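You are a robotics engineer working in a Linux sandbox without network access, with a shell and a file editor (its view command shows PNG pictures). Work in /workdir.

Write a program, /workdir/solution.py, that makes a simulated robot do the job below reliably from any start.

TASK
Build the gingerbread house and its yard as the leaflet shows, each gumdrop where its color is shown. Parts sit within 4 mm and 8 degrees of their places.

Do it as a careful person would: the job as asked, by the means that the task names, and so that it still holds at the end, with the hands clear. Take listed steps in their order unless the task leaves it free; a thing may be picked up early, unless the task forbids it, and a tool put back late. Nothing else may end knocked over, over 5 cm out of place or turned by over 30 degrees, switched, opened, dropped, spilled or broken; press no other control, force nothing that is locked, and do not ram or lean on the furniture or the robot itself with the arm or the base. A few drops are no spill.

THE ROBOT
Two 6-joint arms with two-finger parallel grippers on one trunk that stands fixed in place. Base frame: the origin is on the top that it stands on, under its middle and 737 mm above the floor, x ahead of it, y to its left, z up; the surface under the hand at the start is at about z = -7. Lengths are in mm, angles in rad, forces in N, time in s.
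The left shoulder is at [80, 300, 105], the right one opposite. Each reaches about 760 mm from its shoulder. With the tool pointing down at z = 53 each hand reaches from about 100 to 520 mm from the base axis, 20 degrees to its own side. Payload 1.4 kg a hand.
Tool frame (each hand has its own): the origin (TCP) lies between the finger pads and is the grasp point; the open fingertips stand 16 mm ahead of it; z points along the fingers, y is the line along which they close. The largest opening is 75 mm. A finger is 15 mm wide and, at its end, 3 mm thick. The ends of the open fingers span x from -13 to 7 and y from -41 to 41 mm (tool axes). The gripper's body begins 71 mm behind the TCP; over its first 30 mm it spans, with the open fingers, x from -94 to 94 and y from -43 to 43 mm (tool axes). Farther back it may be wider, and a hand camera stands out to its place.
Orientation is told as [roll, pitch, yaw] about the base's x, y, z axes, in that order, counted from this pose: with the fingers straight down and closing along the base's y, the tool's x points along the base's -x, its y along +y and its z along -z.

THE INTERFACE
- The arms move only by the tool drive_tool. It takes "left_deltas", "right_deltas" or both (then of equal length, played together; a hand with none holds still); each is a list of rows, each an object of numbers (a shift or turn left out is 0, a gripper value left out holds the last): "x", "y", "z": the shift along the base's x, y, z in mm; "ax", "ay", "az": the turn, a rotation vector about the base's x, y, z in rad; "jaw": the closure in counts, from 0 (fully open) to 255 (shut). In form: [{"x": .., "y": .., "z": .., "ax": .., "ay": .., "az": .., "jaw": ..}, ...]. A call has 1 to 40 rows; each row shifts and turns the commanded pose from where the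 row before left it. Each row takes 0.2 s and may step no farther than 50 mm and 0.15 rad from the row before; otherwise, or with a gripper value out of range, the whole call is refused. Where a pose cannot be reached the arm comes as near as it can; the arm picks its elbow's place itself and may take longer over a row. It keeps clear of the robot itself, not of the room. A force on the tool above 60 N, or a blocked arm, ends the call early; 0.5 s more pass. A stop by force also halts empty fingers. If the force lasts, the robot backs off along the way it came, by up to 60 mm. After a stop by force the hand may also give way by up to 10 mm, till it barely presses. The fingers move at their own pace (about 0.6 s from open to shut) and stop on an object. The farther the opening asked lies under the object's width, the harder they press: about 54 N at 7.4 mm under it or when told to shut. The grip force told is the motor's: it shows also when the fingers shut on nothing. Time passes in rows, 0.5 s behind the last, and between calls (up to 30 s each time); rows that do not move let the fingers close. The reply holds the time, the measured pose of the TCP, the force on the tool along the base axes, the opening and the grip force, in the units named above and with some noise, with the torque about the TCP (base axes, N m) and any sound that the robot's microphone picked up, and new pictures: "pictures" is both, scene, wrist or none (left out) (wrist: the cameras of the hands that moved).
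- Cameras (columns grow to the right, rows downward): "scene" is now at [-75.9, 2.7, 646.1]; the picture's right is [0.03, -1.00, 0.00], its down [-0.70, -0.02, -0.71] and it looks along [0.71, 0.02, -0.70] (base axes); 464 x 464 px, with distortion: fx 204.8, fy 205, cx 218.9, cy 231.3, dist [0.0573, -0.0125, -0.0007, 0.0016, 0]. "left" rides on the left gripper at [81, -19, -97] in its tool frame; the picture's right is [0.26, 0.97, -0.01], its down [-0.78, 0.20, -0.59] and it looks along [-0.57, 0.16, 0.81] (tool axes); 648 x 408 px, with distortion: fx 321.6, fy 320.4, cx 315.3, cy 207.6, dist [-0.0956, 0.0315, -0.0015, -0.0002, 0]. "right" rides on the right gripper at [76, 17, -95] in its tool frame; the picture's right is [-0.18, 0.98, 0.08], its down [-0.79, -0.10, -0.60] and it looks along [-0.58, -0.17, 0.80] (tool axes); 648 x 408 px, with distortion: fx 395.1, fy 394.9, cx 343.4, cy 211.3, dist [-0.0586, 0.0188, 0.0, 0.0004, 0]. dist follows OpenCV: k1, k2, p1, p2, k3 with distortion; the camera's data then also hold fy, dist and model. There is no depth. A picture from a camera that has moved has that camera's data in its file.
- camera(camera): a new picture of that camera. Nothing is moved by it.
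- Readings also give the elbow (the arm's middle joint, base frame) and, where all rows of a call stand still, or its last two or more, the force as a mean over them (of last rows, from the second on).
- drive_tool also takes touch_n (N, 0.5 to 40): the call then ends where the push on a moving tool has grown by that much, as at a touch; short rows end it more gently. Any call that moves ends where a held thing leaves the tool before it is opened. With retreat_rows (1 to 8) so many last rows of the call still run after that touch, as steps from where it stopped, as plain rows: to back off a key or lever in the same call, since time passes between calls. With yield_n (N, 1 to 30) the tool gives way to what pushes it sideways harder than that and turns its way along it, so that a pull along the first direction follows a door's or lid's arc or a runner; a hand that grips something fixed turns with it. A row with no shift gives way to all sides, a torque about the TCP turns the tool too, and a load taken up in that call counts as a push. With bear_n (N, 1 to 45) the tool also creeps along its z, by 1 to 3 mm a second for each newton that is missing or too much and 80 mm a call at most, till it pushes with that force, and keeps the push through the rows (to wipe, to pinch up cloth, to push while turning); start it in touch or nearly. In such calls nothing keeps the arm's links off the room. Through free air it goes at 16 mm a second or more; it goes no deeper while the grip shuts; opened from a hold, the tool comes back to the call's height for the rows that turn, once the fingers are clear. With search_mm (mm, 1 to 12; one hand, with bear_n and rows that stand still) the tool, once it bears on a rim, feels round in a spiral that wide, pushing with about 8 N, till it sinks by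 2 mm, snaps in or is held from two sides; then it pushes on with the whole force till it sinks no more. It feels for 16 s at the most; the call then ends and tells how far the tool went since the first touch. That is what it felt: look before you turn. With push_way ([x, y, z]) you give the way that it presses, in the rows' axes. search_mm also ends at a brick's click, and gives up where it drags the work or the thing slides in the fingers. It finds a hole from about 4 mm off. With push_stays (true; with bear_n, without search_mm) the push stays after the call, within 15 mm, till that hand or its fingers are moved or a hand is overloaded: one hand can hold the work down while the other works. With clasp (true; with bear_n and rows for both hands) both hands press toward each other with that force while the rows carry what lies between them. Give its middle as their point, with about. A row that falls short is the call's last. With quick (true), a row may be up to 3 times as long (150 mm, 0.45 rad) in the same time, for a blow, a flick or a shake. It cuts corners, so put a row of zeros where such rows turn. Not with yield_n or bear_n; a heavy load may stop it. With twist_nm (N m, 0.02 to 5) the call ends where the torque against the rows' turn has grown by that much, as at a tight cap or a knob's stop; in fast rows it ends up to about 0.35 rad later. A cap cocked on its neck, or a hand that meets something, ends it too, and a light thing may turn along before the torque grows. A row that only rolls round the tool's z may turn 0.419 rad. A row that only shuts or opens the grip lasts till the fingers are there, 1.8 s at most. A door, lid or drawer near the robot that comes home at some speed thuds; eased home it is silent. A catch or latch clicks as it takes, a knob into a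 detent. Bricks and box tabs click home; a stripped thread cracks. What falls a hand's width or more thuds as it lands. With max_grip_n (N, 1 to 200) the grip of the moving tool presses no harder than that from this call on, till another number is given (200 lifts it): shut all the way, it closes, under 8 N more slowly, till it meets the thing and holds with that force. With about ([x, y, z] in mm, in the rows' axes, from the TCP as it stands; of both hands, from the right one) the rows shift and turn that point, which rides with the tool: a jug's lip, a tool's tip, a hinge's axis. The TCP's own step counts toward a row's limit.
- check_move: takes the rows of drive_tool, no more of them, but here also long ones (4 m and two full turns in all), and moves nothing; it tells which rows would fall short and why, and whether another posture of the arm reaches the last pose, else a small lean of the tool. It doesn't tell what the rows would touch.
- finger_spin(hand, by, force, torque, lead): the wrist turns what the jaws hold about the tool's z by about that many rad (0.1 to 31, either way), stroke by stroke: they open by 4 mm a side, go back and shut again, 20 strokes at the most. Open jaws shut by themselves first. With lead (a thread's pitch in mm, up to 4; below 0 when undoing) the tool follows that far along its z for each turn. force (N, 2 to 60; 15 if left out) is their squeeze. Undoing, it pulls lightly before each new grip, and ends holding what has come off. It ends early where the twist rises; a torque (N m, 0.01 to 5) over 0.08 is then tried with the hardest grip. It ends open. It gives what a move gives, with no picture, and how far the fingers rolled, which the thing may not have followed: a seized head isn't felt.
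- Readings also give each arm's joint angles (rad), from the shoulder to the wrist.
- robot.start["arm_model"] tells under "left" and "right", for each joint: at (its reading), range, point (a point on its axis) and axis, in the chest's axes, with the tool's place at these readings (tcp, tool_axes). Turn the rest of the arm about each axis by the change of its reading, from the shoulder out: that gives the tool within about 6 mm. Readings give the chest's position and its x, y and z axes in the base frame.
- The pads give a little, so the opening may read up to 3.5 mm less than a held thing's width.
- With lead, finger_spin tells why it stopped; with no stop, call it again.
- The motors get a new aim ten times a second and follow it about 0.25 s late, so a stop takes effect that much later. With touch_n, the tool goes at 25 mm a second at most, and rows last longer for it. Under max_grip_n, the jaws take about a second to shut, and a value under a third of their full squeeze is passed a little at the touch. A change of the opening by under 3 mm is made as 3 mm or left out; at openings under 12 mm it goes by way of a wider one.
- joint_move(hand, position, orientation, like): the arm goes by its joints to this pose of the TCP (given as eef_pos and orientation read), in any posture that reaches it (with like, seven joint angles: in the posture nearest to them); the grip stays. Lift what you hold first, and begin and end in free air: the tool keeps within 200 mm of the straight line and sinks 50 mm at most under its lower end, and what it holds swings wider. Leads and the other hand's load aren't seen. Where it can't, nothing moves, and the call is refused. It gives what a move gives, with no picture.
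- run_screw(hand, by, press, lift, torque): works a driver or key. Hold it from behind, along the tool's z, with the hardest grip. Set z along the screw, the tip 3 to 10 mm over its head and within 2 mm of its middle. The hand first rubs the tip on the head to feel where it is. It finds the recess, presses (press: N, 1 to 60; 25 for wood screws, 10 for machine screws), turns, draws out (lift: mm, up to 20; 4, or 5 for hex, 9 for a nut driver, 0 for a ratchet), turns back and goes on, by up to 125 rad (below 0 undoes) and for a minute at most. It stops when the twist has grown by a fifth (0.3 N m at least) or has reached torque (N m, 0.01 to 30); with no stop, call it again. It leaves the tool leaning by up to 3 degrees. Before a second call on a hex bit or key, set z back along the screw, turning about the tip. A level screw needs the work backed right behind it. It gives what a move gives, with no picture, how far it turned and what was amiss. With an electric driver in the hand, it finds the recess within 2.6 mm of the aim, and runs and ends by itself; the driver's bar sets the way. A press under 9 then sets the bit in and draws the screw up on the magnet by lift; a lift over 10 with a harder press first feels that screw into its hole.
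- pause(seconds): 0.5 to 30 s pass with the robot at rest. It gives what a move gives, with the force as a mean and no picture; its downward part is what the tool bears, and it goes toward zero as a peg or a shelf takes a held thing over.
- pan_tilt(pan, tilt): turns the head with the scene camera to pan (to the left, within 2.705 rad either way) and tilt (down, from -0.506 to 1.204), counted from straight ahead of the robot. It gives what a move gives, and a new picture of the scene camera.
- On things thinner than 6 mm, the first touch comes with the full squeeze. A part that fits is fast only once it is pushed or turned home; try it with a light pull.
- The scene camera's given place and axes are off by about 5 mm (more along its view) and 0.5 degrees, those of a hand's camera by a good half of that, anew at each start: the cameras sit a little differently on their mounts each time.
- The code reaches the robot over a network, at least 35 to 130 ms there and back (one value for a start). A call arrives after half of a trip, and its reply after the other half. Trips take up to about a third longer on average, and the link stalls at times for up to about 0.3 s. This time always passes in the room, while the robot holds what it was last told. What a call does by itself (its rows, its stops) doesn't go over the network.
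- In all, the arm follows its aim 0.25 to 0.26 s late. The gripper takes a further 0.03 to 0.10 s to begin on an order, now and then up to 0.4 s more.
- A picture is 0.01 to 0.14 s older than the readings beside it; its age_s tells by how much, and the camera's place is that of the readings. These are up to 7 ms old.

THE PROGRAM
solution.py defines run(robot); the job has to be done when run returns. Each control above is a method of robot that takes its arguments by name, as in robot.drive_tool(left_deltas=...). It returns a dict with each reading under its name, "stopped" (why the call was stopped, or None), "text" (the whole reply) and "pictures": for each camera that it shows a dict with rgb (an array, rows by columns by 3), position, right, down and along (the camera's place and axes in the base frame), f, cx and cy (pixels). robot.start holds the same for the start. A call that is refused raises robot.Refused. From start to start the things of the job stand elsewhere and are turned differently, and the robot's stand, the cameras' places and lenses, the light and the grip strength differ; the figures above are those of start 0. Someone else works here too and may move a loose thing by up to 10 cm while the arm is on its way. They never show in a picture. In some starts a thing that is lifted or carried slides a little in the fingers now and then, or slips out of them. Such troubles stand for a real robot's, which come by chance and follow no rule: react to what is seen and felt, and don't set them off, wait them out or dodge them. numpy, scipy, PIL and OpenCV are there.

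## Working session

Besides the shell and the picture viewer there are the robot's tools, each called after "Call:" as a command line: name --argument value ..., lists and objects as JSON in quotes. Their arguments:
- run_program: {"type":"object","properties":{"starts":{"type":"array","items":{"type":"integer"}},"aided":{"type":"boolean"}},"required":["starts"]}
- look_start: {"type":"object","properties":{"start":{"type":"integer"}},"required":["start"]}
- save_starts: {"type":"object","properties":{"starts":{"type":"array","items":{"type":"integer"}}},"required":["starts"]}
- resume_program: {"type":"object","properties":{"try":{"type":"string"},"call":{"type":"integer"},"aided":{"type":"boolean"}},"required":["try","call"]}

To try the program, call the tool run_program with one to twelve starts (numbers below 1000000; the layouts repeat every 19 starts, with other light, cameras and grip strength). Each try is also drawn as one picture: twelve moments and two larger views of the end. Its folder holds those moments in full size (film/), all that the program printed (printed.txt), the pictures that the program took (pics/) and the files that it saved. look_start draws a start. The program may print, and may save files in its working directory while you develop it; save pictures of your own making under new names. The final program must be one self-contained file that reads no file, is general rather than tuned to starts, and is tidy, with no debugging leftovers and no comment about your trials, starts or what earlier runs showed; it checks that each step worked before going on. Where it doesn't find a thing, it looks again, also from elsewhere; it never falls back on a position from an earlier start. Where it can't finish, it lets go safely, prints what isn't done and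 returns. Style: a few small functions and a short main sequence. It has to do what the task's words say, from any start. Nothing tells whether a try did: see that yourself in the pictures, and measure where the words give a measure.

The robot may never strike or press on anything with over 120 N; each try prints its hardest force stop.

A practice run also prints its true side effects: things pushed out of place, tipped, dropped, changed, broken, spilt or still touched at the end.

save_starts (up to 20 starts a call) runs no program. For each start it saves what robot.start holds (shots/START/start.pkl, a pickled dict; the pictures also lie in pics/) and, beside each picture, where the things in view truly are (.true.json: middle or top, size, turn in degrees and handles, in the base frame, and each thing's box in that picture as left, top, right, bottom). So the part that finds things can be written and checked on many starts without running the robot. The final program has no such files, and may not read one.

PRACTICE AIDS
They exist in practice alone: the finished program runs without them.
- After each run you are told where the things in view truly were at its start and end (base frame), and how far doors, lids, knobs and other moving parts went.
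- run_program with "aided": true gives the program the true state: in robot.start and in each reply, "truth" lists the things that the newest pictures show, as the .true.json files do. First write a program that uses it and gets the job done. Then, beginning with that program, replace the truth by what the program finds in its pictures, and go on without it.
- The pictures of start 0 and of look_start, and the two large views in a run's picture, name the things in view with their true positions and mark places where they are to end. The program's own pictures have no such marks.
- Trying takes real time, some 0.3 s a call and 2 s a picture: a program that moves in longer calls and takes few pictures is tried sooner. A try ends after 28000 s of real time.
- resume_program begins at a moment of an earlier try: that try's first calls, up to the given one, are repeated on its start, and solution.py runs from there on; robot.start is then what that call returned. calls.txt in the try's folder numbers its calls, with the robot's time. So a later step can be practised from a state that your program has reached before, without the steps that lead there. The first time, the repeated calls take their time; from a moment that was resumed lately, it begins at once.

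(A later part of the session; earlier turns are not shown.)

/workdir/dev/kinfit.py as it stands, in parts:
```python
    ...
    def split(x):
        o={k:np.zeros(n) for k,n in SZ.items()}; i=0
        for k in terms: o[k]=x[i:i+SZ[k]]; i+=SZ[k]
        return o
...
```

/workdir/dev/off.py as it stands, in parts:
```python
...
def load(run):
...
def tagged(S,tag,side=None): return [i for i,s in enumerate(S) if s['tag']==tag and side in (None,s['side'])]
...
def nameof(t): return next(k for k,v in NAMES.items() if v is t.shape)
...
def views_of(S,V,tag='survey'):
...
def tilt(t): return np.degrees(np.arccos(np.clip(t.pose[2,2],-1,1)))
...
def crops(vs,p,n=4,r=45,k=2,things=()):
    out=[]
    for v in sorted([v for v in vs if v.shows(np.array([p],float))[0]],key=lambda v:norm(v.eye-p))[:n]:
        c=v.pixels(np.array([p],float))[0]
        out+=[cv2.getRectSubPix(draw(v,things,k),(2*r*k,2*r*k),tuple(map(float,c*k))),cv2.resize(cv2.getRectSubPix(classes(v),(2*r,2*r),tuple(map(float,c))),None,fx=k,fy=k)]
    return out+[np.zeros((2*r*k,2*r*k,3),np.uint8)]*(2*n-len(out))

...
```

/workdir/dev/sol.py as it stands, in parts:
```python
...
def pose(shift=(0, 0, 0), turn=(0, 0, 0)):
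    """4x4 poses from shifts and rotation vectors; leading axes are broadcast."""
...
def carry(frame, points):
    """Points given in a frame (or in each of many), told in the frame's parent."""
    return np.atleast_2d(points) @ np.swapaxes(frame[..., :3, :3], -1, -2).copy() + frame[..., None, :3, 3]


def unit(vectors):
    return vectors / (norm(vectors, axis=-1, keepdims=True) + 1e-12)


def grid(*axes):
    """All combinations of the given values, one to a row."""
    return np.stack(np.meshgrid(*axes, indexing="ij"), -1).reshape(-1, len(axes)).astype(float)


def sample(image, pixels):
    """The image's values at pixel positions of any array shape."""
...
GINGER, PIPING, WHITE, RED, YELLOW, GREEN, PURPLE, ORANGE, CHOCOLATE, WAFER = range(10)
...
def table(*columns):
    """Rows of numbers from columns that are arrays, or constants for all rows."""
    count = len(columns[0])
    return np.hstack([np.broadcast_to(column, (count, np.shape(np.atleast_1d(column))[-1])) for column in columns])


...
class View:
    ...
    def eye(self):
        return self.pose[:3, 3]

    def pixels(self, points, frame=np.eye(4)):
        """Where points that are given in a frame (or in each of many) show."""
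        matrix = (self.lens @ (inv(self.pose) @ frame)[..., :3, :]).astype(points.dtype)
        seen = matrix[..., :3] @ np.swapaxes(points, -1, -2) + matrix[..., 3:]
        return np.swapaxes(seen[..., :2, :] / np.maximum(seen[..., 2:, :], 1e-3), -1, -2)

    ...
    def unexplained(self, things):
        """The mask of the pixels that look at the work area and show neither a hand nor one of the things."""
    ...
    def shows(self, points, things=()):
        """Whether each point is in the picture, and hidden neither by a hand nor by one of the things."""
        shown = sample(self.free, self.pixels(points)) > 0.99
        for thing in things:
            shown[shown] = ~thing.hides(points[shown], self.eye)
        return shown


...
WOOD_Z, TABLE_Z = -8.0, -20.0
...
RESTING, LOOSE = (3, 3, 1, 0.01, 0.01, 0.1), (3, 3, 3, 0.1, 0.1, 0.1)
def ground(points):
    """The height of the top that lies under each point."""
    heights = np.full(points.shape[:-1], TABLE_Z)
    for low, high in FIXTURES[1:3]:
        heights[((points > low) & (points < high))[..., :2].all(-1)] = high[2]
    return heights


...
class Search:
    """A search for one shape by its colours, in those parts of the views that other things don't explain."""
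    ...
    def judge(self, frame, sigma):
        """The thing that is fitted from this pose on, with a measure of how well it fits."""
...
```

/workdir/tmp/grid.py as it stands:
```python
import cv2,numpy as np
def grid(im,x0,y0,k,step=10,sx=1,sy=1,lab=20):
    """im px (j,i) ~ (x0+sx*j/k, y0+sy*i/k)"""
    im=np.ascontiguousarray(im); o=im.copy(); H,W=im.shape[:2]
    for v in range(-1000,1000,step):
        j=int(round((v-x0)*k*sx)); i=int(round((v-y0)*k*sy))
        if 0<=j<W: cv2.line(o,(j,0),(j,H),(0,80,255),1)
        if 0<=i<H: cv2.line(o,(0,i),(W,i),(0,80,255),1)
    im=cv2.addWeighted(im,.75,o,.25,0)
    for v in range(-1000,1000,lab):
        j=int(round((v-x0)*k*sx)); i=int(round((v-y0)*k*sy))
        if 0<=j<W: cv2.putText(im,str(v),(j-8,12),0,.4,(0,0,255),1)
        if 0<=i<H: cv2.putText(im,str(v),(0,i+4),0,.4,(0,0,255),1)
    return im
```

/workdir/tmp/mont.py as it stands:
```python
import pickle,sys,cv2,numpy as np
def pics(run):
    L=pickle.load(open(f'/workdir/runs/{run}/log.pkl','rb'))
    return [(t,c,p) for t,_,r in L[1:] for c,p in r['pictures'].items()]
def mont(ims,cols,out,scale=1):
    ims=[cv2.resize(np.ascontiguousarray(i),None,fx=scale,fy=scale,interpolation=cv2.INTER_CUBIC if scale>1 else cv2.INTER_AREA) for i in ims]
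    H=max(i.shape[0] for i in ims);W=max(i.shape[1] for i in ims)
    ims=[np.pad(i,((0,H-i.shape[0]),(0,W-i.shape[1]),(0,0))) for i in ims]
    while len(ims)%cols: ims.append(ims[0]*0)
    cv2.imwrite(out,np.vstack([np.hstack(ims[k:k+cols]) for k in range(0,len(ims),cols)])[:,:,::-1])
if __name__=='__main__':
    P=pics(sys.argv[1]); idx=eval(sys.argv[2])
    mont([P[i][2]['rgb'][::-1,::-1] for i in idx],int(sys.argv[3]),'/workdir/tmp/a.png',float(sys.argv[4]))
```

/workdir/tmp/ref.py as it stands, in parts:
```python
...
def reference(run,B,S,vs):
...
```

```bash
cd /workdir && rm -f runs/*/ref.pkl && cat > tmp/mkref.py <<'EOF'
import sys; sys.path[:0]=['dev','tmp']
from ref import *
for run in sys.argv[1:]:
    B,S,V=load(run)
    vs=[V(i) for i,s in enumerate(S) if s['tag'].startswith(('survey','inspect'))] if len(B.D)>3 else views_of(S,V)
    T=reference(run,B,S,vs); out=[]
    for t in T:
        j=Search(t.shape,vs,[x for x in T if x is not t]).judge(t.pose,RESTING)
        out.append(f"{nameof(t)} q{j.fit.quality:.2f} m{j.match:.2f}"+(f" t{tilt(t):.0f}" if tilt(t)>3 else ''))
    print(run,len(T),'; '.join(out),flush=True)
EOF
export OMP_NUM_THREADS=1; (python3 tmp/mkref.py 015_start{39,40,42,43} 016_start{45,48,49} 013_start{0,22,6} > tmp/mkref1.txt 2>&1 &) ; python3 tmp/mkref.py 016_start{50,51,52,53,54,56} 013_start{9,36,8} > tmp/mkref2.txt 2>&1; sleep 20; cat tmp/mkref1.txt tmp/mkref2.txt
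```

```text
015_start39 17 gable q0.61 m0.75; wall q0.55 m0.82; fence q0.63 m0.56; roof q0.55 m0.83; gable q0.57 m0.76; wall q0.61 m0.73; fence q0.63 m0.46; roof q0.60 m0.83; ridge q0.55 m0.53; chimney q0.48 m-0.11; red q0.63 m0.65; green q0.59 m0.80; yellow q0.53 m0.67; purple q0.60 m0.56; pumpkin q0.46 m0.75; tree q0.49 m0.61; tree q0.60 m0.68
015_start40 17 gable q0.52 m0.56; wall q0.49 m0.54; fence q0.58 m0.70; tree q0.50 m0.68; roof q0.63 m0.83; gable q0.51 m0.48; wall q0.49 m0.43; fence q0.53 m0.63; tree q0.47 m0.67; roof q0.62 m0.82; ridge q0.53 m0.68; chimney q0.31 m0.15; red q0.50 m0.61; green q0.49 m0.82; yellow q0.48 m0.24; purple q0.54 m0.60; pumpkin q0.48 m0.53
015_start42 17 gable q0.48 m0.55; wall q0.42 m0.56; fence q0.50 m0.48; tree q0.48 m0.40; roof q0.44 m0.73; gable q0.51 m0.42; wall q0.41 m0.47; fence q0.52 m0.64; tree q0.47 m0.35; roof q0.38 m0.71; ridge q0.50 m0.63; chimney q0.35 m0.23; red q0.38 m0.47; green q0.48 m0.79; yellow q0.39 m0.33; purple q0.35 m0.48; pumpkin q0.37 m0.31
015_start43 17 gable q0.48 m0.58; wall q0.51 m0.53; fence q0.44 m0.30; tree q0.43 m0.56; roof q0.60 m0.81; gable q0.52 m0.70; wall q0.44 m0.52; fence q0.48 m0.40; tree q0.43 m0.40; roof q0.61 m0.77; ridge q0.54 m0.39; chimney q0.47 m0.39; red q0.53 m0.74; green q0.65 m0.81 t92; yellow q0.63 m0.53; purple q0.51 m0.48; pumpkin q0.46 m0.47
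016_start45 17 gable q0.55 m0.86; wall q0.47 m0.49; fence q0.56 m0.85; tree q0.51 m0.62; roof q0.72 m0.83; gable q0.52 m0.75; wall q0.53 m0.56; fence q0.57 m0.84; tree q0.44 m0.54; roof q0.65 m0.82; ridge q0.59 m0.68; chimney q0.40 m0.38; red q0.59 m0.79; green q0.67 m0.95 t92; yellow q0.52 m0.37; purple q0.53 m0.58; pumpkin q0.54 m0.61
016_start48 17 gable q0.55 m0.70; wall q0.43 m0.49; fence q0.47 m0.65; roof q0.55 m0.79; gable q0.50 m0.67; wall q0.46 m0.28; fence q0.53 m0.75; tree q0.47 m0.60; roof q0.61 m0.78; ridge q0.53 m0.56; chimney q0.42 m0.31; red q0.50 m0.59; green q0.59 m0.75; yellow q0.65 m0.42 t92; purple q0.51 m0.37; pumpkin q0.51 m0.41; tree q0.50 m0.53
016_start49 17 gable q0.62 m0.76; wall q0.52 m0.65; fence q0.53 m0.50; tree q0.50 m0.66; roof q0.64 m0.86; gable q0.58 m0.71; wall q0.52 m0.59; fence q0.61 m0.58; tree q0.52 m0.58; roof q0.63 m0.85; ridge q0.63 m0.60; chimney q0.45 m0.13; red q0.64 m0.70; green q0.69 m0.74; yellow q0.45 m0.69; purple q0.52 m0.68; pumpkin q0.50 m0.73
013_start0 17 gable q0.68 m0.81; wall q0.61 m0.70; fence q0.65 m0.64; tree q0.62 m0.44; roof q0.54 m0.87; gable q0.60 m0.79; wall q0.66 m0.68; fence q0.69 m0.60; tree q0.56 m0.37; roof q0.55 m0.86; ridge q0.55 m0.65; chimney q0.49 m0.19; red q0.58 m0.66; green q0.57 m0.84; yellow q0.57 m0.64 t92; purple q0.55 m0.57; pumpkin q0.59 m0.58
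013_start22 17 gable q0.47 m0.73; wall q0.50 m0.71; fence q0.52 m0.60; tree q0.54 m0.52; roof q0.67 m0.87; gable q0.48 m0.78; wall q0.49 m0.58; fence q0.56 m0.75; tree q0.48 m0.62; roof q0.66 m0.87; ridge q0.64 m0.71; chimney q0.46 m0.32; red q0.49 m0.56; green q0.49 m0.79 t92; yellow q0.61 m0.78; purple q0.74 m0.70; pumpkin q0.69 m0.75
013_start6 17 gable q0.53 m0.82; wall q0.49 m0.68; fence q0.53 m0.70; tree q0.44 m0.32; roof q0.67 m0.90; gable q0.53 m0.64; wall q0.49 m0.66; fence q0.55 m0.35; tree q0.44 m0.23; roof q0.67 m0.86; ridge q0.66 m0.68; chimney q0.44 m0.38; red q0.31 m0.31 t92; green q0.67 m0.73; yellow q0.55 m0.79; purple q0.64 m0.40; pumpkin q0.35 m0.32 t12
016_start50 17 gable q0.52 m0.72; wall q0.52 m0.73; fence q0.62 m0.86; roof q0.46 m0.81; gable q0.52 m0.78; wall q0.58 m0.67; fence q0.55 m0.68; tree q0.55 m0.60; roof q0.47 m0.79; ridge q0.48 m0.49; chimney q0.34 m-0.13; red q0.38 m0.52; green q0.53 m0.71; yellow q0.39 m0.40; purple q0.42 m0.49; pumpkin q0.39 m0.45; tree q0.61 m0.64
016_start51 17 gable q0.51 m0.57; wall q0.56 m0.67; fence q0.50 m0.55; tree q0.56 m0.52; roof q0.57 m0.83; gable q0.48 m0.56; wall q0.52 m0.51; fence q0.59 m0.55; tree q0.49 m0.45; roof q0.60 m0.84; ridge q0.59 m0.70; chimney q0.49 m0.44; red q0.50 m0.62; green q0.55 m0.79; yellow q0.52 m0.61; purple q0.54 m0.62; pumpkin q0.52 m0.51
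016_start52 17 gable q0.57 m0.79; wall q0.56 m0.47; fence q0.70 m0.80; tree q0.58 m0.58; roof q0.64 m0.82; gable q0.62 m0.79; wall q0.55 m0.46; fence q0.58 m0.64; tree q0.58 m0.43; roof q0.67 m0.81; ridge q0.60 m0.57; chimney q0.40 m0.34; red q0.45 m0.55; green q0.51 m0.80; yellow q0.48 m0.56; purple q0.45 m0.50; pumpkin q0.40 m0.61
016_start53 17 gable q0.51 m0.75; wall q0.43 m0.65; fence q0.54 m0.71; roof q0.72 m0.82; gable q0.55 m0.78; wall q0.48 m0.54; fence q0.54 m0.72; tree q0.49 m0.39; roof q0.67 m0.83; ridge q0.57 m0.44; chimney q0.41 m0.45; red q0.65 m0.58 t92; green q0.62 m0.81; yellow q0.45 m0.04 t92; purple q0.51 m0.53; pumpkin q0.54 m0.64; tree q0.48 m0.42
016_start54 17 gable q0.64 m0.77; wall q0.55 m0.62; fence q0.59 m0.79; tree q0.63 m0.70; roof q0.74 m0.78; gable q0.62 m0.59; wall q0.60 m0.59; fence q0.58 m0.77; tree q0.61 m0.64; roof q0.74 m0.84; ridge q0.63 m0.65; chimney q0.43 m0.41; red q0.54 m0.66; green q0.66 m0.82; yellow q0.53 m0.64; purple q0.61 m0.55; pumpkin q0.48 m0.29 t7
016_start56 17 gable q0.40 m0.64; wall q0.39 m0.63; fence q0.45 m0.65; tree q0.44 m0.55; roof q0.45 m0.84; gable q0.43 m0.56; wall q0.38 m0.58; fence q0.47 m0.60; tree q0.41 m0.47; roof q0.51 m0.80; ridge q0.51 m0.57; chimney q0.35 m-0.46; red q0.53 m0.68; green q0.60 m0.83; yellow q0.46 m0.50; purple q0.38 m0.55; pumpkin q0.41 m0.56
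013_start9 17 gable q0.60 m0.70; wall q0.52 m0.28; fence q0.66 m0.62; tree q0.58 m0.60; roof q0.52 m0.88; gable q0.57 m0.59; wall q0.66 m0.55; fence q0.61 m0.41; tree q0.56 m0.46; roof q0.52 m0.84; ridge q0.69 m0.89; chimney q0.57 m0.58; red q0.53 m0.65; green q0.64 m0.92 t92; yellow q0.52 m0.66; purple q0.56 m0.60; pumpkin q0.47 m0.61
013_start36 17 gable q0.59 m0.72; wall q0.51 m0.44; fence q0.57 m0.38; tree q0.57 m0.58; roof q0.51 m0.83; gable q0.58 m0.67; wall q0.54 m0.51; fence q0.62 m0.34; tree q0.49 m0.50; roof q0.60 m0.84; ridge q0.60 m0.72; chimney q0.53 m0.30; red q0.52 m0.59; green q0.62 m0.76; yellow q0.48 m0.71; purple q0.59 m0.60; pumpkin q0.55 m0.70
013_start8 17 gable q0.53 m0.73; wall q0.56 m0.56; fence q0.57 m0.83; roof q0.60 m0.81; gable q0.54 m0.63; wall q0.49 m0.48; fence q0.57 m0.58; tree q0.52 m0.66; roof q0.62 m0.84; ridge q0.57 m0.31; chimney q0.63 m0.41; red q0.52 m0.56; yellow q0.79 m0.87; purple q0.60 m0.56; green q0.59 m0.85; pumpkin q0.53 m0.50 t10; tree q0.52 m0.57
```

```bash
cd /workdir && cat >> dev/off.py <<'EOF'
def allviews(B,S,V,tags=('survey','inspect')):
    if len(B.D)<=3: return views_of(S,V)
    vs=[]
    for i,s in enumerate(S):
        if s['tag'].startswith(tags): vs.append(V(i)); vs[-1].tag=s['tag']; vs[-1].index=i
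    return vs
RUNS=[f'015_start{i}' for i in (39,40,42,43)]+[f'016_start{i}' for i in (45,48,49,50,51,52,53,54,56)]
OLD=[f'013_start{i}' for i in (0,22,6,9,36,8)]
EOF
cat > tmp/t7.py <<'EOF'
import sys; sys.path[:0]=['dev','tmp']
from ref import *
rows=[]
for run in sys.argv[2:]:
    B,S,V=load(run); vs=allviews(B,S,V); T=reference(run,B,S,vs); r=[]
    for n in sys.argv[1].split(','):
        t=next(t for t in T if nameof(t)==n)
        r+=crops(vs,t.middle,3,40,2)[::2]
    rows.append(np.hstack(r))
cv2.imwrite('tmp/a.png',np.vstack(rows)[...,::-1])
EOF
OMP_NUM_THREADS=1 python3 tmp/t7.py chimney,pumpkin 016_start{56,50,49} 015_start{39,40,42}
```

```text
(no output)
```

View /workdir/tmp/a.png

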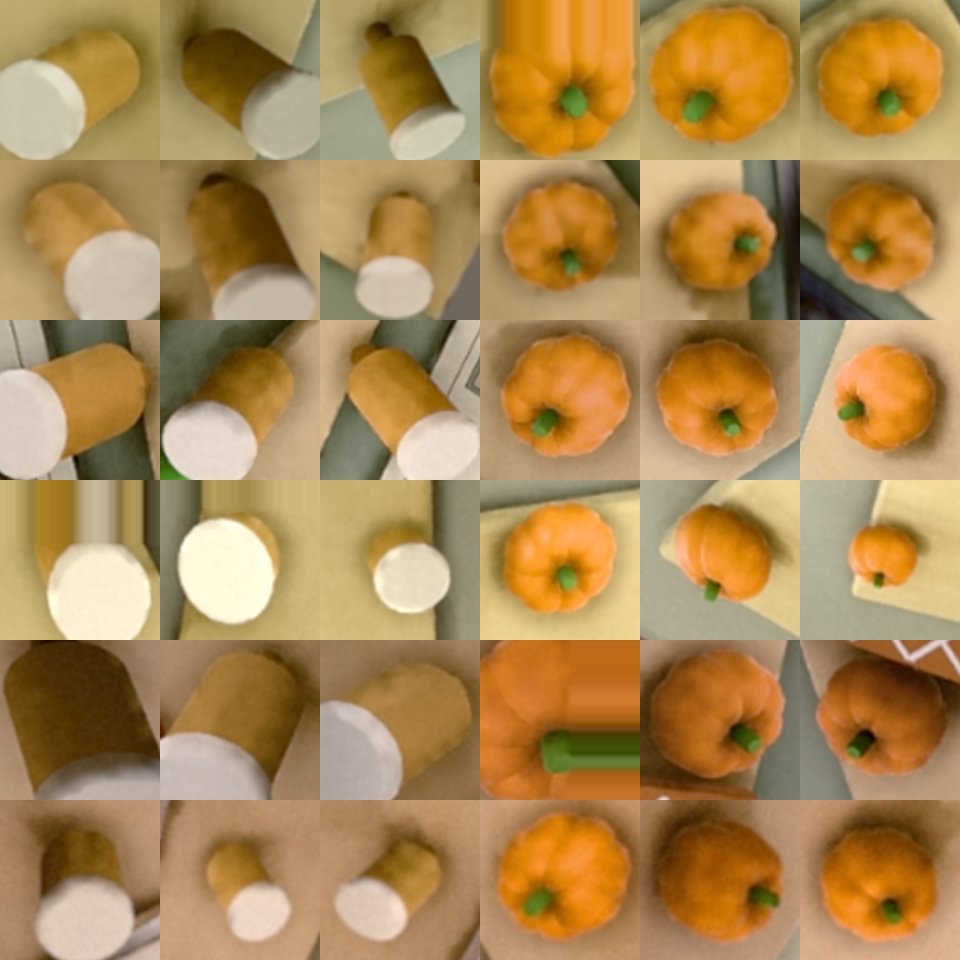

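```bash
cd /workdir && cat > tmp/mkcol.py <<'EOF'
import sys; sys.path[:0]=['dev','tmp']
from ref import *
# rows: log rgb (cast removed), class, run, side ; classes 0-9 kit, 10 wood, 11 table, 12 other bg, 13 near-part bg, 14 door 15 pane 16 treegreen
D=[];REF={}
rng=np.random.default_rng(0)
for ri,run in enumerate(RUNS+OLD):
    B,S,V=load(run); vs=allviews(B,S,V); T=reference(run,B,S,vs)
    for side in ('left','right'):
        cv=[V(i) for i in tagged(S,'cake',side)]; cast=next(v.cast for v in vs if v.arm.side==side)
        def seen(p): return np.vstack([sample(v.log,v.pixels(p[v.shows(p)])) for v in cv])-cast
        p=grid(np.arange(-170,171,7),np.arange(-480,481,7),[0]); g=ground(p); p[:,2]=g
        REF[ri,side=='right']=np.array([np.median(seen(p[g==h]),0) for h in (0,WOOD_Z,TABLE_Z)])
    for v in vs:
        sd=v.arm.side=='right'
        for t in T:
            if norm(t.middle-v.eye)>480: continue
            sk=t.shape.skin[rng.permutation(len(t.shape.skin))[:500]]; p=carry(t.pose,sk[:,:3]); fac=(sk[:,3:6]@t.pose[:3,:3].T*unit(v.eye-p)).sum(1)
            k=(fac>.4)&(rng.random(len(sk))<fac*sk[:,6]/sk[:,6].max()); k[k]=v.shows(p[k],T); c=sk[k,7].astype(int)
            if nameof(t) in('gable','wall','tree'): c=np.where(c==RED,14,np.where(c==WAFER,15,np.where(c==GREEN,16,c)))
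            if k.any(): D.append(table(sample(v.log,v.pixels(p[k]))-v.cast,c[:,None],ri,sd))
        m=v.unexplained(T)>.5; near=cv2.dilate(np.uint8((v.free*v.over_table>.5)&~m),np.ones((21,21)))>0
        r,c=np.nonzero(m); 
        if len(r)<100: continue
        k=rng.integers(len(r),size=len(r)//100); r,c=r[k],c[k]
        rays=np.c_[c,r,c*0+1]@inv(v.lens).T@v.pose[:3,:3].T; met=v.eye+rays*((v.eye[2]-WOOD_Z)/-rays[:,2:]); g=ground(met)
        cl=np.where(near[r,c],13,np.where(g==WOOD_Z,10,np.where((g==TABLE_Z)&(met[:,0]>-190),11,12)))
        D.append(table(v.log[r,c]-v.cast,cl[:,None],ri,sd))
    print(run,*[np.exp(REF[ri,s]).round().astype(int).tolist() for s in (0,1)],flush=True)
pickle.dump((np.float32(np.vstack(D)),REF),open('tmp/col.pkl','wb'))
EOF
OMP_NUM_THREADS=1 python3 tmp/mkcol.py
cat > tmp/t8.py <<'EOF'
import pickle,numpy as np,cv2,sys
D,REF=pickle.load(open('tmp/col.pkl','rb'))
PAL={10:(120,120,120),13:(70,70,70),11:(0,90,90),0:(170,90,20),8:(0,80,255),7:(255,140,0),4:(255,255,0),9:(255,120,220),3:(255,0,0),14:(255,100,100),2:(255,255,255),5:(0,255,0),16:(0,150,0),6:(160,0,255)}
rows=[]
for ri in map(int,sys.argv[1:]):
    im=np.zeros((330,660,3),np.uint8)
    for c,col in PAL.items():
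        d=D[(D[:,3]==c)&(D[:,4]==ri)&(D[:,5]==1)]; d=d[np.random.permutation(len(d))[:700 if c<10 else 2500]]
        R,G,B=np.exp(d[:,:3]).T; z=(R-G)+1j*(G-B); h=np.angle(z); s=np.log(abs(z)+5); l=d[:,:3].max(1)
        im[np.int32((5.4-s)*100).clip(0,329),np.int32((h+.3)*150).clip(0,329)]=col
        if c in (10,13,0,8,7,9): im[np.int32((5.4-s)*100).clip(0,329),np.int32((l-3.5)*150).clip(0,329)+330]=col
    im[-1]=im[:,-1]=255; rows.append(im)
cv2.imwrite('tmp/a.png',np.vstack([np.hstack(rows[i:i+2]) for i in range(0,len(rows),2)])[...,::-1])
EOF
python3 tmp/t8.py 0 1 2 7 12 6
```

```text
015_start39 [[186, 186, 186], [166, 145, 110], [151, 153, 148]] [[232, 231, 231], [164, 139, 91], [146, 142, 129]]
015_start40 [[178, 178, 179], [152, 129, 96], [118, 130, 118]] [[148, 148, 148], [104, 80, 50], [87, 90, 74]]
015_start42 [[172, 172, 172], [147, 123, 93], [145, 149, 127]] [[183, 183, 183], [134, 108, 78], [133, 130, 107]]
015_start43 [[197, 197, 198], [164, 145, 113], [163, 177, 159]] [[186, 186, 186], [127, 101, 61], [121, 132, 108]]
016_start45 [[190, 190, 190], [156, 135, 97], [155, 163, 142]] [[168, 168, 168], [112, 84, 50], [107, 105, 85]]
016_start48 [[192, 192, 192], [169, 146, 108], [134, 146, 127]] [[183, 183, 183], [124, 99, 62], [95, 101, 80]]
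016_start49 [[219, 218, 219], [188, 164, 133], [170, 179, 164]] [[205, 205, 205], [150, 126, 91], [130, 136, 117]]
016_start50 [[227, 226, 225], [196, 168, 122], [173, 193, 167]] [[189, 189, 189], [136, 112, 75], [125, 130, 108]]
016_start51 [[202, 201, 201], [173, 154, 121], [150, 159, 142]] [[232, 231, 230], [174, 142, 96], [148, 147, 122]]
016_start52 [[183, 183, 182], [166, 142, 107], [136, 145, 133]] [[197, 197, 197], [134, 107, 73], [122, 123, 110]]
016_start53 [[224, 225, 225], [198, 171, 132], [188, 198, 175]] [[201, 201, 201], [146, 120, 83], [137, 139, 115]]
016_start54 [[199, 198, 199], [176, 154, 122], [201, 215, 204]] [[188, 188, 188], [121, 96, 60], [125, 129, 111]]
016_start56 [[171, 171, 172], [142, 126, 92], [148, 149, 135]] [[178, 178, 178], [122, 104, 62], [116, 117, 103]]
013_start0 [[182, 181, 180], [144, 125, 89], [121, 136, 122]] [[154, 154, 153], [114, 91, 54], [96, 104, 85]]
013_start22 [[203, 203, 203], [167, 144, 114], [170, 172, 148]] [[180, 181, 181], [124, 98, 57], [119, 118, 95]]
013_start6 [[219, 219, 220], [203, 177, 150], [220, 229, 209]] [[206, 206, 206], [144, 117, 80], [129, 131, 103]]
013_start9 [[164, 164, 164], [143, 122, 89], [131, 147, 128]] [[163, 162, 161], [122, 99, 56], [108, 119, 97]]
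013_start36 [[159, 159, 159], [146, 127, 93], [153, 155, 148]] [[178, 178, 177], [114, 92, 51], [96, 96, 80]]
013_start8 [[155, 155, 154], [131, 111, 79], [113, 120, 101]] [[175, 175, 174], [119, 96, 55], [106, 108, 80]]
```

View /workdir/tmp/a.png

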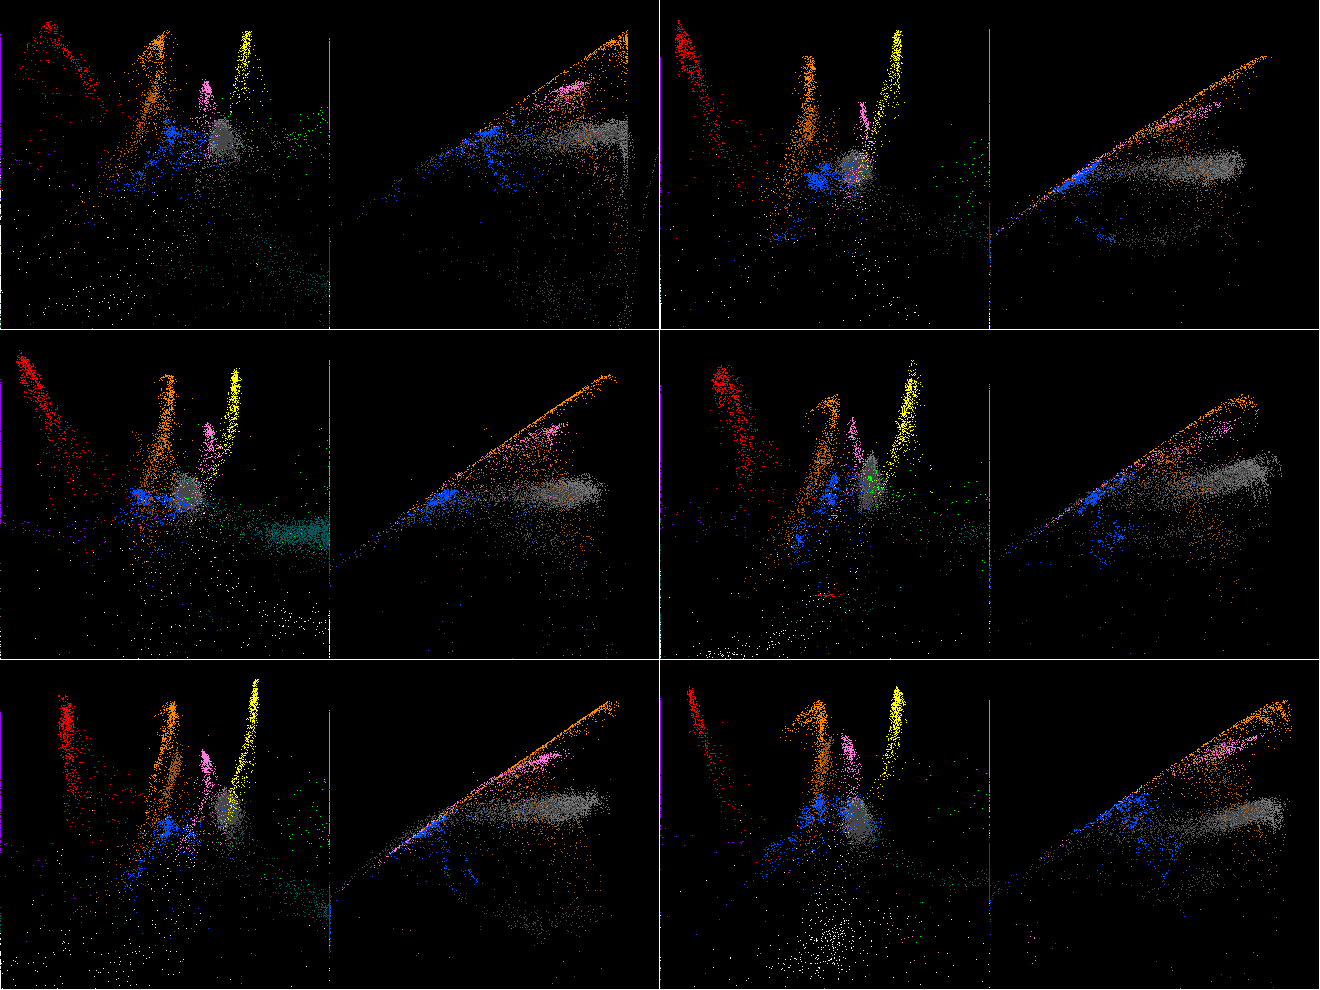

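```bash
cd /workdir && cat > tmp/train.py <<'EOF'
import pickle,numpy as np,sys
from scipy.optimize import minimize
np.set_printoptions(precision=2,suppress=True,linewidth=200)
D,REF=pickle.load(open('tmp/col.pkl','rb')); rng=np.random.default_rng(0)
def tones(L):
    R,G,B=np.exp(L).T; z=(R-G)+1j*(G-B)
    return np.stack([np.angle(z*np.exp(-1j))+1,np.log(abs(z)+8),L.max(-1)],-1)
CL=[0,2,3,4,5,6,7,8,9]; CN=dict(zip(CL,'GINGER WHITE RED YELLOW GREEN PURPLE ORANGE CHOC WAFER'.split()))
rows=[]
for ri in range(19):
    for c in CL+[10,11,12,13,14,16]:
        for sd in ((0,1) if c in (0,10,11,12,13) else (None,)):
            k=np.flatnonzero((D[:,3]==c)&(D[:,4]==ri)&((D[:,5]==sd) if sd is not None else True))
            if len(k): rows.append(D[rng.choice(k,{10:700,13:400,11:400,12:200,0:200,14:100,16:200}.get(c,300))])
D=np.vstack(rows).astype(float); y=D[:,3].astype(int); y0=y.copy(); y[y==14]=3; y[y==16]=5
F0=tones(D[:,:3]); ref=np.array([tones(REF[int(r),bool(s)]) for r,s in D[:,4:6]])
conf={0:(7,8,9),7:(0,),8:(0,7,9),9:(0,7,8)}
T=np.array([y==c for c in CL]).T*1.; W=np.zeros(T.shape)
for j,c in enumerate(CL):
    bg=y>=10; oth=(y<10)&(y!=c)
    W[:,j]=T[:,j]/T[:,j].sum()+bg*(2.5 if c!=2 else 1.2)/bg.sum()+oth*np.where(np.isin(y,conf.get(c,())),.4,1.5)/oth.sum()
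def fit(al,show=False,bias=5):
    off=(ref[:,1]-(1,4,5))*al; F=F0-off; R=ref-off[:,None]
    p0=np.array([[*np.median(F[y==c],0),*np.log([.12 if c!=2 else 3,.25,.4])] for c in CL]+[[0,0,0,*np.log([.1,.15,.4])],[0,0,0,*np.log([.3,.2,.4])]])
    base=np.zeros((len(F),11,3)); base[:,9]=R[:,1]; base[:,10]=R[:,2]; FF=F[:,None]-base; b=np.r_[[bias]*9,bias+1.5,bias]
    def f(p,ret=False):
        p=p.reshape(-1,6); z=(FF-p[:,:3])*np.exp(-p[:,3:]); e=np.exp(b-.5*(z*z).sum(-1)); bg=1+e[:,9:].sum(1,keepdims=True)
        P=e[:,:9]/(e[:,:9]+bg)
        if ret: return P
        g=2*W*(P-T)*P*(1-P); g=np.c_[g,-g.sum(1,keepdims=True)*e[:,9:]/bg]
        G=np.c_[np.einsum('nk,nki->ki',g,z)*np.exp(-p[:,3:]),np.einsum('nk,nki->ki',g,z*z)]; G[9:,:3]=0
        return (W*(P-T)**2).sum()+2e-3*((p-p0)**2).sum(),(G+4e-3*(p-p0)).ravel()
    r=minimize(f,p0.ravel(),jac=True,method='L-BFGS-B',options=dict(maxiter=120)); P=f(r.x,True)
    print(al,bias,round(r.fun,3),(W*(P-T)**2).sum(0))
    if show:
        p=r.x.reshape(-1,6); print(np.c_[p[:,:3],np.exp(p[:,3:])])
        for j,c in enumerate(CL):
            a=np.array([P[(y0==c)&(D[:,4]==ri),j].mean() for ri in range(19)]); n=np.array([P[(y>=10)&(D[:,4]==ri),j].mean() for ri in range(19)])
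            print(CN[c],np.sort(a)[[0,1,2,9]],np.sort(n)[[-1,-2,9]])
if __name__=='__main__':
    for al in [(0,0,0),(0,0,1),(0,1,1),(0,.5,.5),(.4,.5,.5)]: fit(np.array(al))
    fit(np.array((0,1,1)),bias=3); fit(np.array((0,1,1)),True)
EOF
OMP_NUM_THREADS=1 python3 tmp/train.py
```

```text
[0 0 0] 5 1.146 [0.21 0.18 0.05 0.07 0.06 0.05 0.12 0.15 0.23]
[0 0 1] 5 1.152 [0.22 0.17 0.05 0.07 0.06 0.05 0.12 0.16 0.24]
[0 1 1] 5 1.167 [0.22 0.17 0.05 0.06 0.06 0.05 0.12 0.15 0.27]
[0.  0.5 0.5] 5 1.159 [0.22 0.17 0.05 0.06 0.06 0.05 0.12 0.15 0.25]
[0.4 0.5 0.5] 5 1.132 [0.2  0.17 0.05 0.05 0.06 0.05 0.12 0.14 0.27]
[0 1 1] 3 1.238 [0.22 0.17 0.06 0.07 0.08 0.06 0.13 0.16 0.28]
[0 1 1] 5 1.167 [0.22 0.17 0.05 0.06 0.06 0.05 0.12 0.15 0.27]
[[ 0.63  4.01  4.61  0.11  0.28  0.72]
 [ 0.28  2.94  6.11  1.87  0.33  0.43]
 [ 0.1   4.84  4.52  0.17  0.47  0.49]
 [ 1.38  4.94  4.72  0.08  0.37  0.5 ]
 [ 2.22  4.75  3.82  0.26  0.45  0.73]
 [-0.87  4.11  4.4   0.26  0.45  0.63]
 [ 0.66  4.95  5.62  0.11  0.4   0.59]
 [ 0.69  3.56  4.43  0.16  0.21  0.2 ]
 [ 1.05  4.59  4.96  0.06  0.24  0.28]
 [ 0.    0.    0.    0.06  0.08  0.18]
 [ 0.    0.    0.    0.37  0.16  0.32]]
GINGER [0.6  0.67 0.71 0.84] [0.18 0.05 0.01]
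WHITE [0.68 0.76 0.76 0.83] [0.26 0.17 0.08]
RED [0.84 0.88 0.89 0.93] [0. 0. 0.]
YELLOW [0.76 0.82 0.82 0.94] [0.03 0.03 0.  ]
GREEN [0.83 0.85 0.85 0.93] [0.07 0.03 0.01]
PURPLE [0.86 0.88 0.88 0.92] [0.01 0.   0.  ]
ORANGE [0.72 0.74 0.8  0.87] [0.04 0.01 0.  ]
CHOC [0.56 0.73 0.74 0.85] [0.06 0.05 0.02]
WAFER [0.37 0.46 0.63 0.8 ] [0.16 0.12 0.07]/workdir/tmp/train.py:38: RuntimeWarning: Mean of empty slice.
  a=np.array([P[(y0==c)&(D[:,4]==ri),j].mean() for ri in range(19)]); n=np.array([P[(y>=10)&(D[:,4]==ri),j].mean() for ri in range(19)])
numpy/_core/_methods.py:144: RuntimeWarning: invalid value encountered in scalar divide
  ret = ret.dtype.type(ret / rcount)
```

```bash
cd /workdir && cat > tmp/t9.py <<'EOF'
import sys; sys.path.insert(0,'tmp')
import re
s=open('tmp/train.py').read().replace("print(CN[c],np.sort(a)[[0,1,2,9]],np.sort(n)[[-1,-2,9]])","print(CN[c],np.sort(a)[[0,1,2,9]],np.argsort(a)[:2],np.sort(n)[[-1,-2,9]],np.argsort(n)[-2:])").replace("bias+1.5,bias]","bias+WB,bias+WB]").replace("__main__","x")
exec(s)
for WB in (0,3): fit(np.zeros(3))
WB=2; fit(np.zeros(3),bias=7); fit(np.zeros(3),True)
for ri in (1,2): print(tones(REF[ri,False]),tones(REF[ri,True])); [print(np.percentile(F0[(y==10)&(D[:,4]==ri)&(D[:,5]==s)],[10,50,90],axis=0).T) for s in (0,1)]
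EOF
OMP_NUM_THREADS=1 python3 tmp/t9.py 2>/dev/null
```

```text
[0. 0. 0.] 5 1.139 [0.21 0.18 0.05 0.07 0.06 0.05 0.12 0.16 0.22]
[0. 0. 0.] 5 1.154 [0.22 0.19 0.05 0.07 0.06 0.05 0.12 0.15 0.23]
[0. 0. 0.] 7 1.147 [0.22 0.19 0.05 0.06 0.06 0.05 0.12 0.15 0.22]
[0. 0. 0.] 5 1.15 [0.21 0.18 0.05 0.07 0.06 0.05 0.12 0.15 0.23]
[[ 0.62  4.07  4.23  0.11  0.36  0.52]
 [ 0.11  2.86  6.27  2.25  0.35  0.52]
 [ 0.11  4.79  4.38  0.17  0.46  0.48]
 [ 1.39  4.9   4.43  0.08  0.35  0.57]
 [ 2.2   4.72  3.81  0.26  0.45  0.63]
 [-0.86  4.14  4.23  0.26  0.46  0.63]
 [ 0.67  5.06  4.85  0.11  0.35  0.82]
 [ 0.65  3.67  3.93  0.14  0.3   0.31]
 [ 1.03  4.59  4.09  0.07  0.21  0.54]
 [ 0.    0.    0.    0.04  0.06  0.15]
 [ 0.    0.    0.    0.26  0.1   0.23]]
GINGER [0.61 0.67 0.7  0.85] [17 18] [0.17 0.05 0.01] [ 2 15]
WHITE [0.64 0.71 0.76 0.83] [1 8] [0.27 0.22 0.11] [ 0 17]
RED [0.84 0.87 0.88 0.92] [15 13] [0. 0. 0.] [ 6 15]
YELLOW [0.75 0.8  0.82 0.93] [ 1 10] [0.03 0.03 0.01] [0 3]
GREEN [0.83 0.85 0.87 0.93] [ 7 17] [0.06 0.03 0.01] [18 15]
PURPLE [0.87 0.87 0.88 0.92] [10 11] [0.01 0.   0.  ] [ 7 17]
ORANGE [0.7  0.74 0.76 0.88] [17 18] [0.04 0.01 0.  ] [10 15]
CHOC [0.62 0.69 0.76 0.89] [18  0] [0.08 0.06 0.03] [1 2]
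WAFER [0.38 0.63 0.65 0.78] [15  1] [0.11 0.1  0.04] [ 7 11]
[[-1.84  2.16  5.19]
 [ 0.96  3.89  5.03]
 [ 2.37  3.24  4.87]] [[0.37 2.11 5.  ]
 [0.88 3.84 4.65]
 [1.77 3.2  4.5 ]]
[[0.97 1.01 1.06]
 [3.86 3.98 4.05]
 [4.47 4.92 5.13]]
[[0.95 0.99 1.03]
 [3.69 3.78 3.87]
 [4.72 4.96 5.1 ]]
[[0.03 2.1  5.15]
 [0.9  3.84 4.99]
 [1.77 3.44 5.01]] [[-0.17  2.12  5.21]
 [ 0.87  3.88  4.9 ]
 [ 1.45  3.45  4.89]]
[[0.9  0.95 1.03]
 [3.75 3.89 3.97]
 [4.39 4.91 5.08]]
[[0.9  0.95 1.  ]
 [3.74 3.84 3.92]
 [4.86 5.09 5.22]]
```

```bash
cd /workdir && python3 - <<'EOF'
s=open('tmp/mkcol.py').read()
s=s.replace("np.median(seen(p[g==h]),0)","np.median(tones(seen(p[g==h])),0)").replace("D=[];REF={}","""D=[];REF={}
def tones(L):
    R,G,B=np.exp(L).T; z=(R-G)+1j*(G-B)
    return np.stack([np.angle(z*np.exp(-1j))+1,np.log(abs(z)+8),L.max(-1)],-1)""").replace("print(run,*[np.exp(REF[ri,s]).round().astype(int).tolist() for s in (0,1)],flush=True)","")
open('tmp/mkcol.py','w').write(s)
s=open('tmp/train.py').read().replace("tones(REF[int(r),bool(s)])","REF[int(r),bool(s)]"); open('tmp/train.py','w').write(s)
s=open('tmp/t9.py').read().split("for WB in")[0]+"WB=0; fit(np.array([.4,0,0])); fit(np.array([.3,.3,.3])); fit(np.zeros(3),True)\n"; open('tmp/t9.py','w').write(s)
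EOF
export OMP_NUM_THREADS=1; python3 tmp/mkcol.py; python3 tmp/t9.py 2>/dev/null
```

```text
[0.4 0.  0. ] 5 1.057 [0.19 0.16 0.05 0.06 0.05 0.05 0.11 0.14 0.22]
[0.3 0.3 0.3] 5 1.069 [0.19 0.16 0.05 0.06 0.06 0.05 0.11 0.14 0.24]
[0. 0. 0.] 5 1.101 [0.2  0.16 0.05 0.06 0.05 0.05 0.12 0.15 0.23]
[[ 0.62  4.03  4.23  0.12  0.34  0.55]
 [ 0.4   2.92  6.36  2.27  0.36  0.57]
 [ 0.11  4.79  4.37  0.17  0.46  0.49]
 [ 1.38  4.92  4.47  0.08  0.38  0.55]
 [ 2.2   4.61  3.87  0.26  0.48  0.64]
 [-0.86  4.14  4.23  0.26  0.46  0.63]
 [ 0.67  5.1   4.94  0.11  0.37  0.81]
 [ 0.65  3.65  3.96  0.14  0.28  0.31]
 [ 1.04  4.5   4.21  0.07  0.19  0.63]
 [ 0.    0.    0.    0.04  0.11  0.21]
 [ 0.    0.    0.    0.37  0.12  0.41]]
GINGER [0.64 0.73 0.76 0.87] [17  8] [0.15 0.05 0.01] [ 2 15]
WHITE [0.67 0.77 0.78 0.84] [1 8] [0.27 0.21 0.1 ] [ 0 17]
RED [0.84 0.87 0.88 0.92] [15 13] [0. 0. 0.] [ 6 15]
YELLOW [0.76 0.82 0.83 0.93] [ 1 10] [0.03 0.03 0.  ] [ 0 12]
GREEN [0.84 0.87 0.87 0.94] [ 7 17] [0.03 0.03 0.01] [ 3 15]
PURPLE [0.87 0.87 0.88 0.92] [10 11] [0.01 0.   0.  ] [ 7 17]
ORANGE [0.7  0.76 0.76 0.88] [17 18] [0.03 0.   0.  ] [10 15]
CHOC [0.63 0.71 0.77 0.88] [18  0] [0.07 0.05 0.03] [1 2]
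WAFER [0.51 0.58 0.64 0.81] [15  3] [0.13 0.1  0.04] [17 11]
```

```bash
cd /workdir && sed -i 's/^WB=0;.*/WB=0; fit(np.array([.4,0,0]),True)/' tmp/t9.py && OMP_NUM_THREADS=1 python3 tmp/t9.py 2>/dev/null | head -12
```

```text
[0.4 0.  0. ] 5 1.057 [0.19 0.16 0.05 0.06 0.05 0.05 0.11 0.14 0.22]
[[ 0.61  3.99  4.34  0.12  0.32  0.59]
 [ 0.39  2.93  6.33  2.29  0.35  0.56]
 [ 0.1   4.78  4.36  0.17  0.46  0.49]
 [ 1.36  4.89  4.49  0.08  0.38  0.55]
 [ 2.19  4.62  3.86  0.26  0.49  0.64]
 [-0.87  4.16  4.21  0.25  0.46  0.63]
 [ 0.64  5.06  4.97  0.11  0.37  0.76]
 [ 0.64  3.63  4.01  0.14  0.28  0.31]
 [ 1.02  4.52  4.16  0.07  0.2   0.59]
 [ 0.    0.    0.    0.04  0.11  0.19]
 [ 0.    0.    0.    0.4   0.12  0.42]]
```

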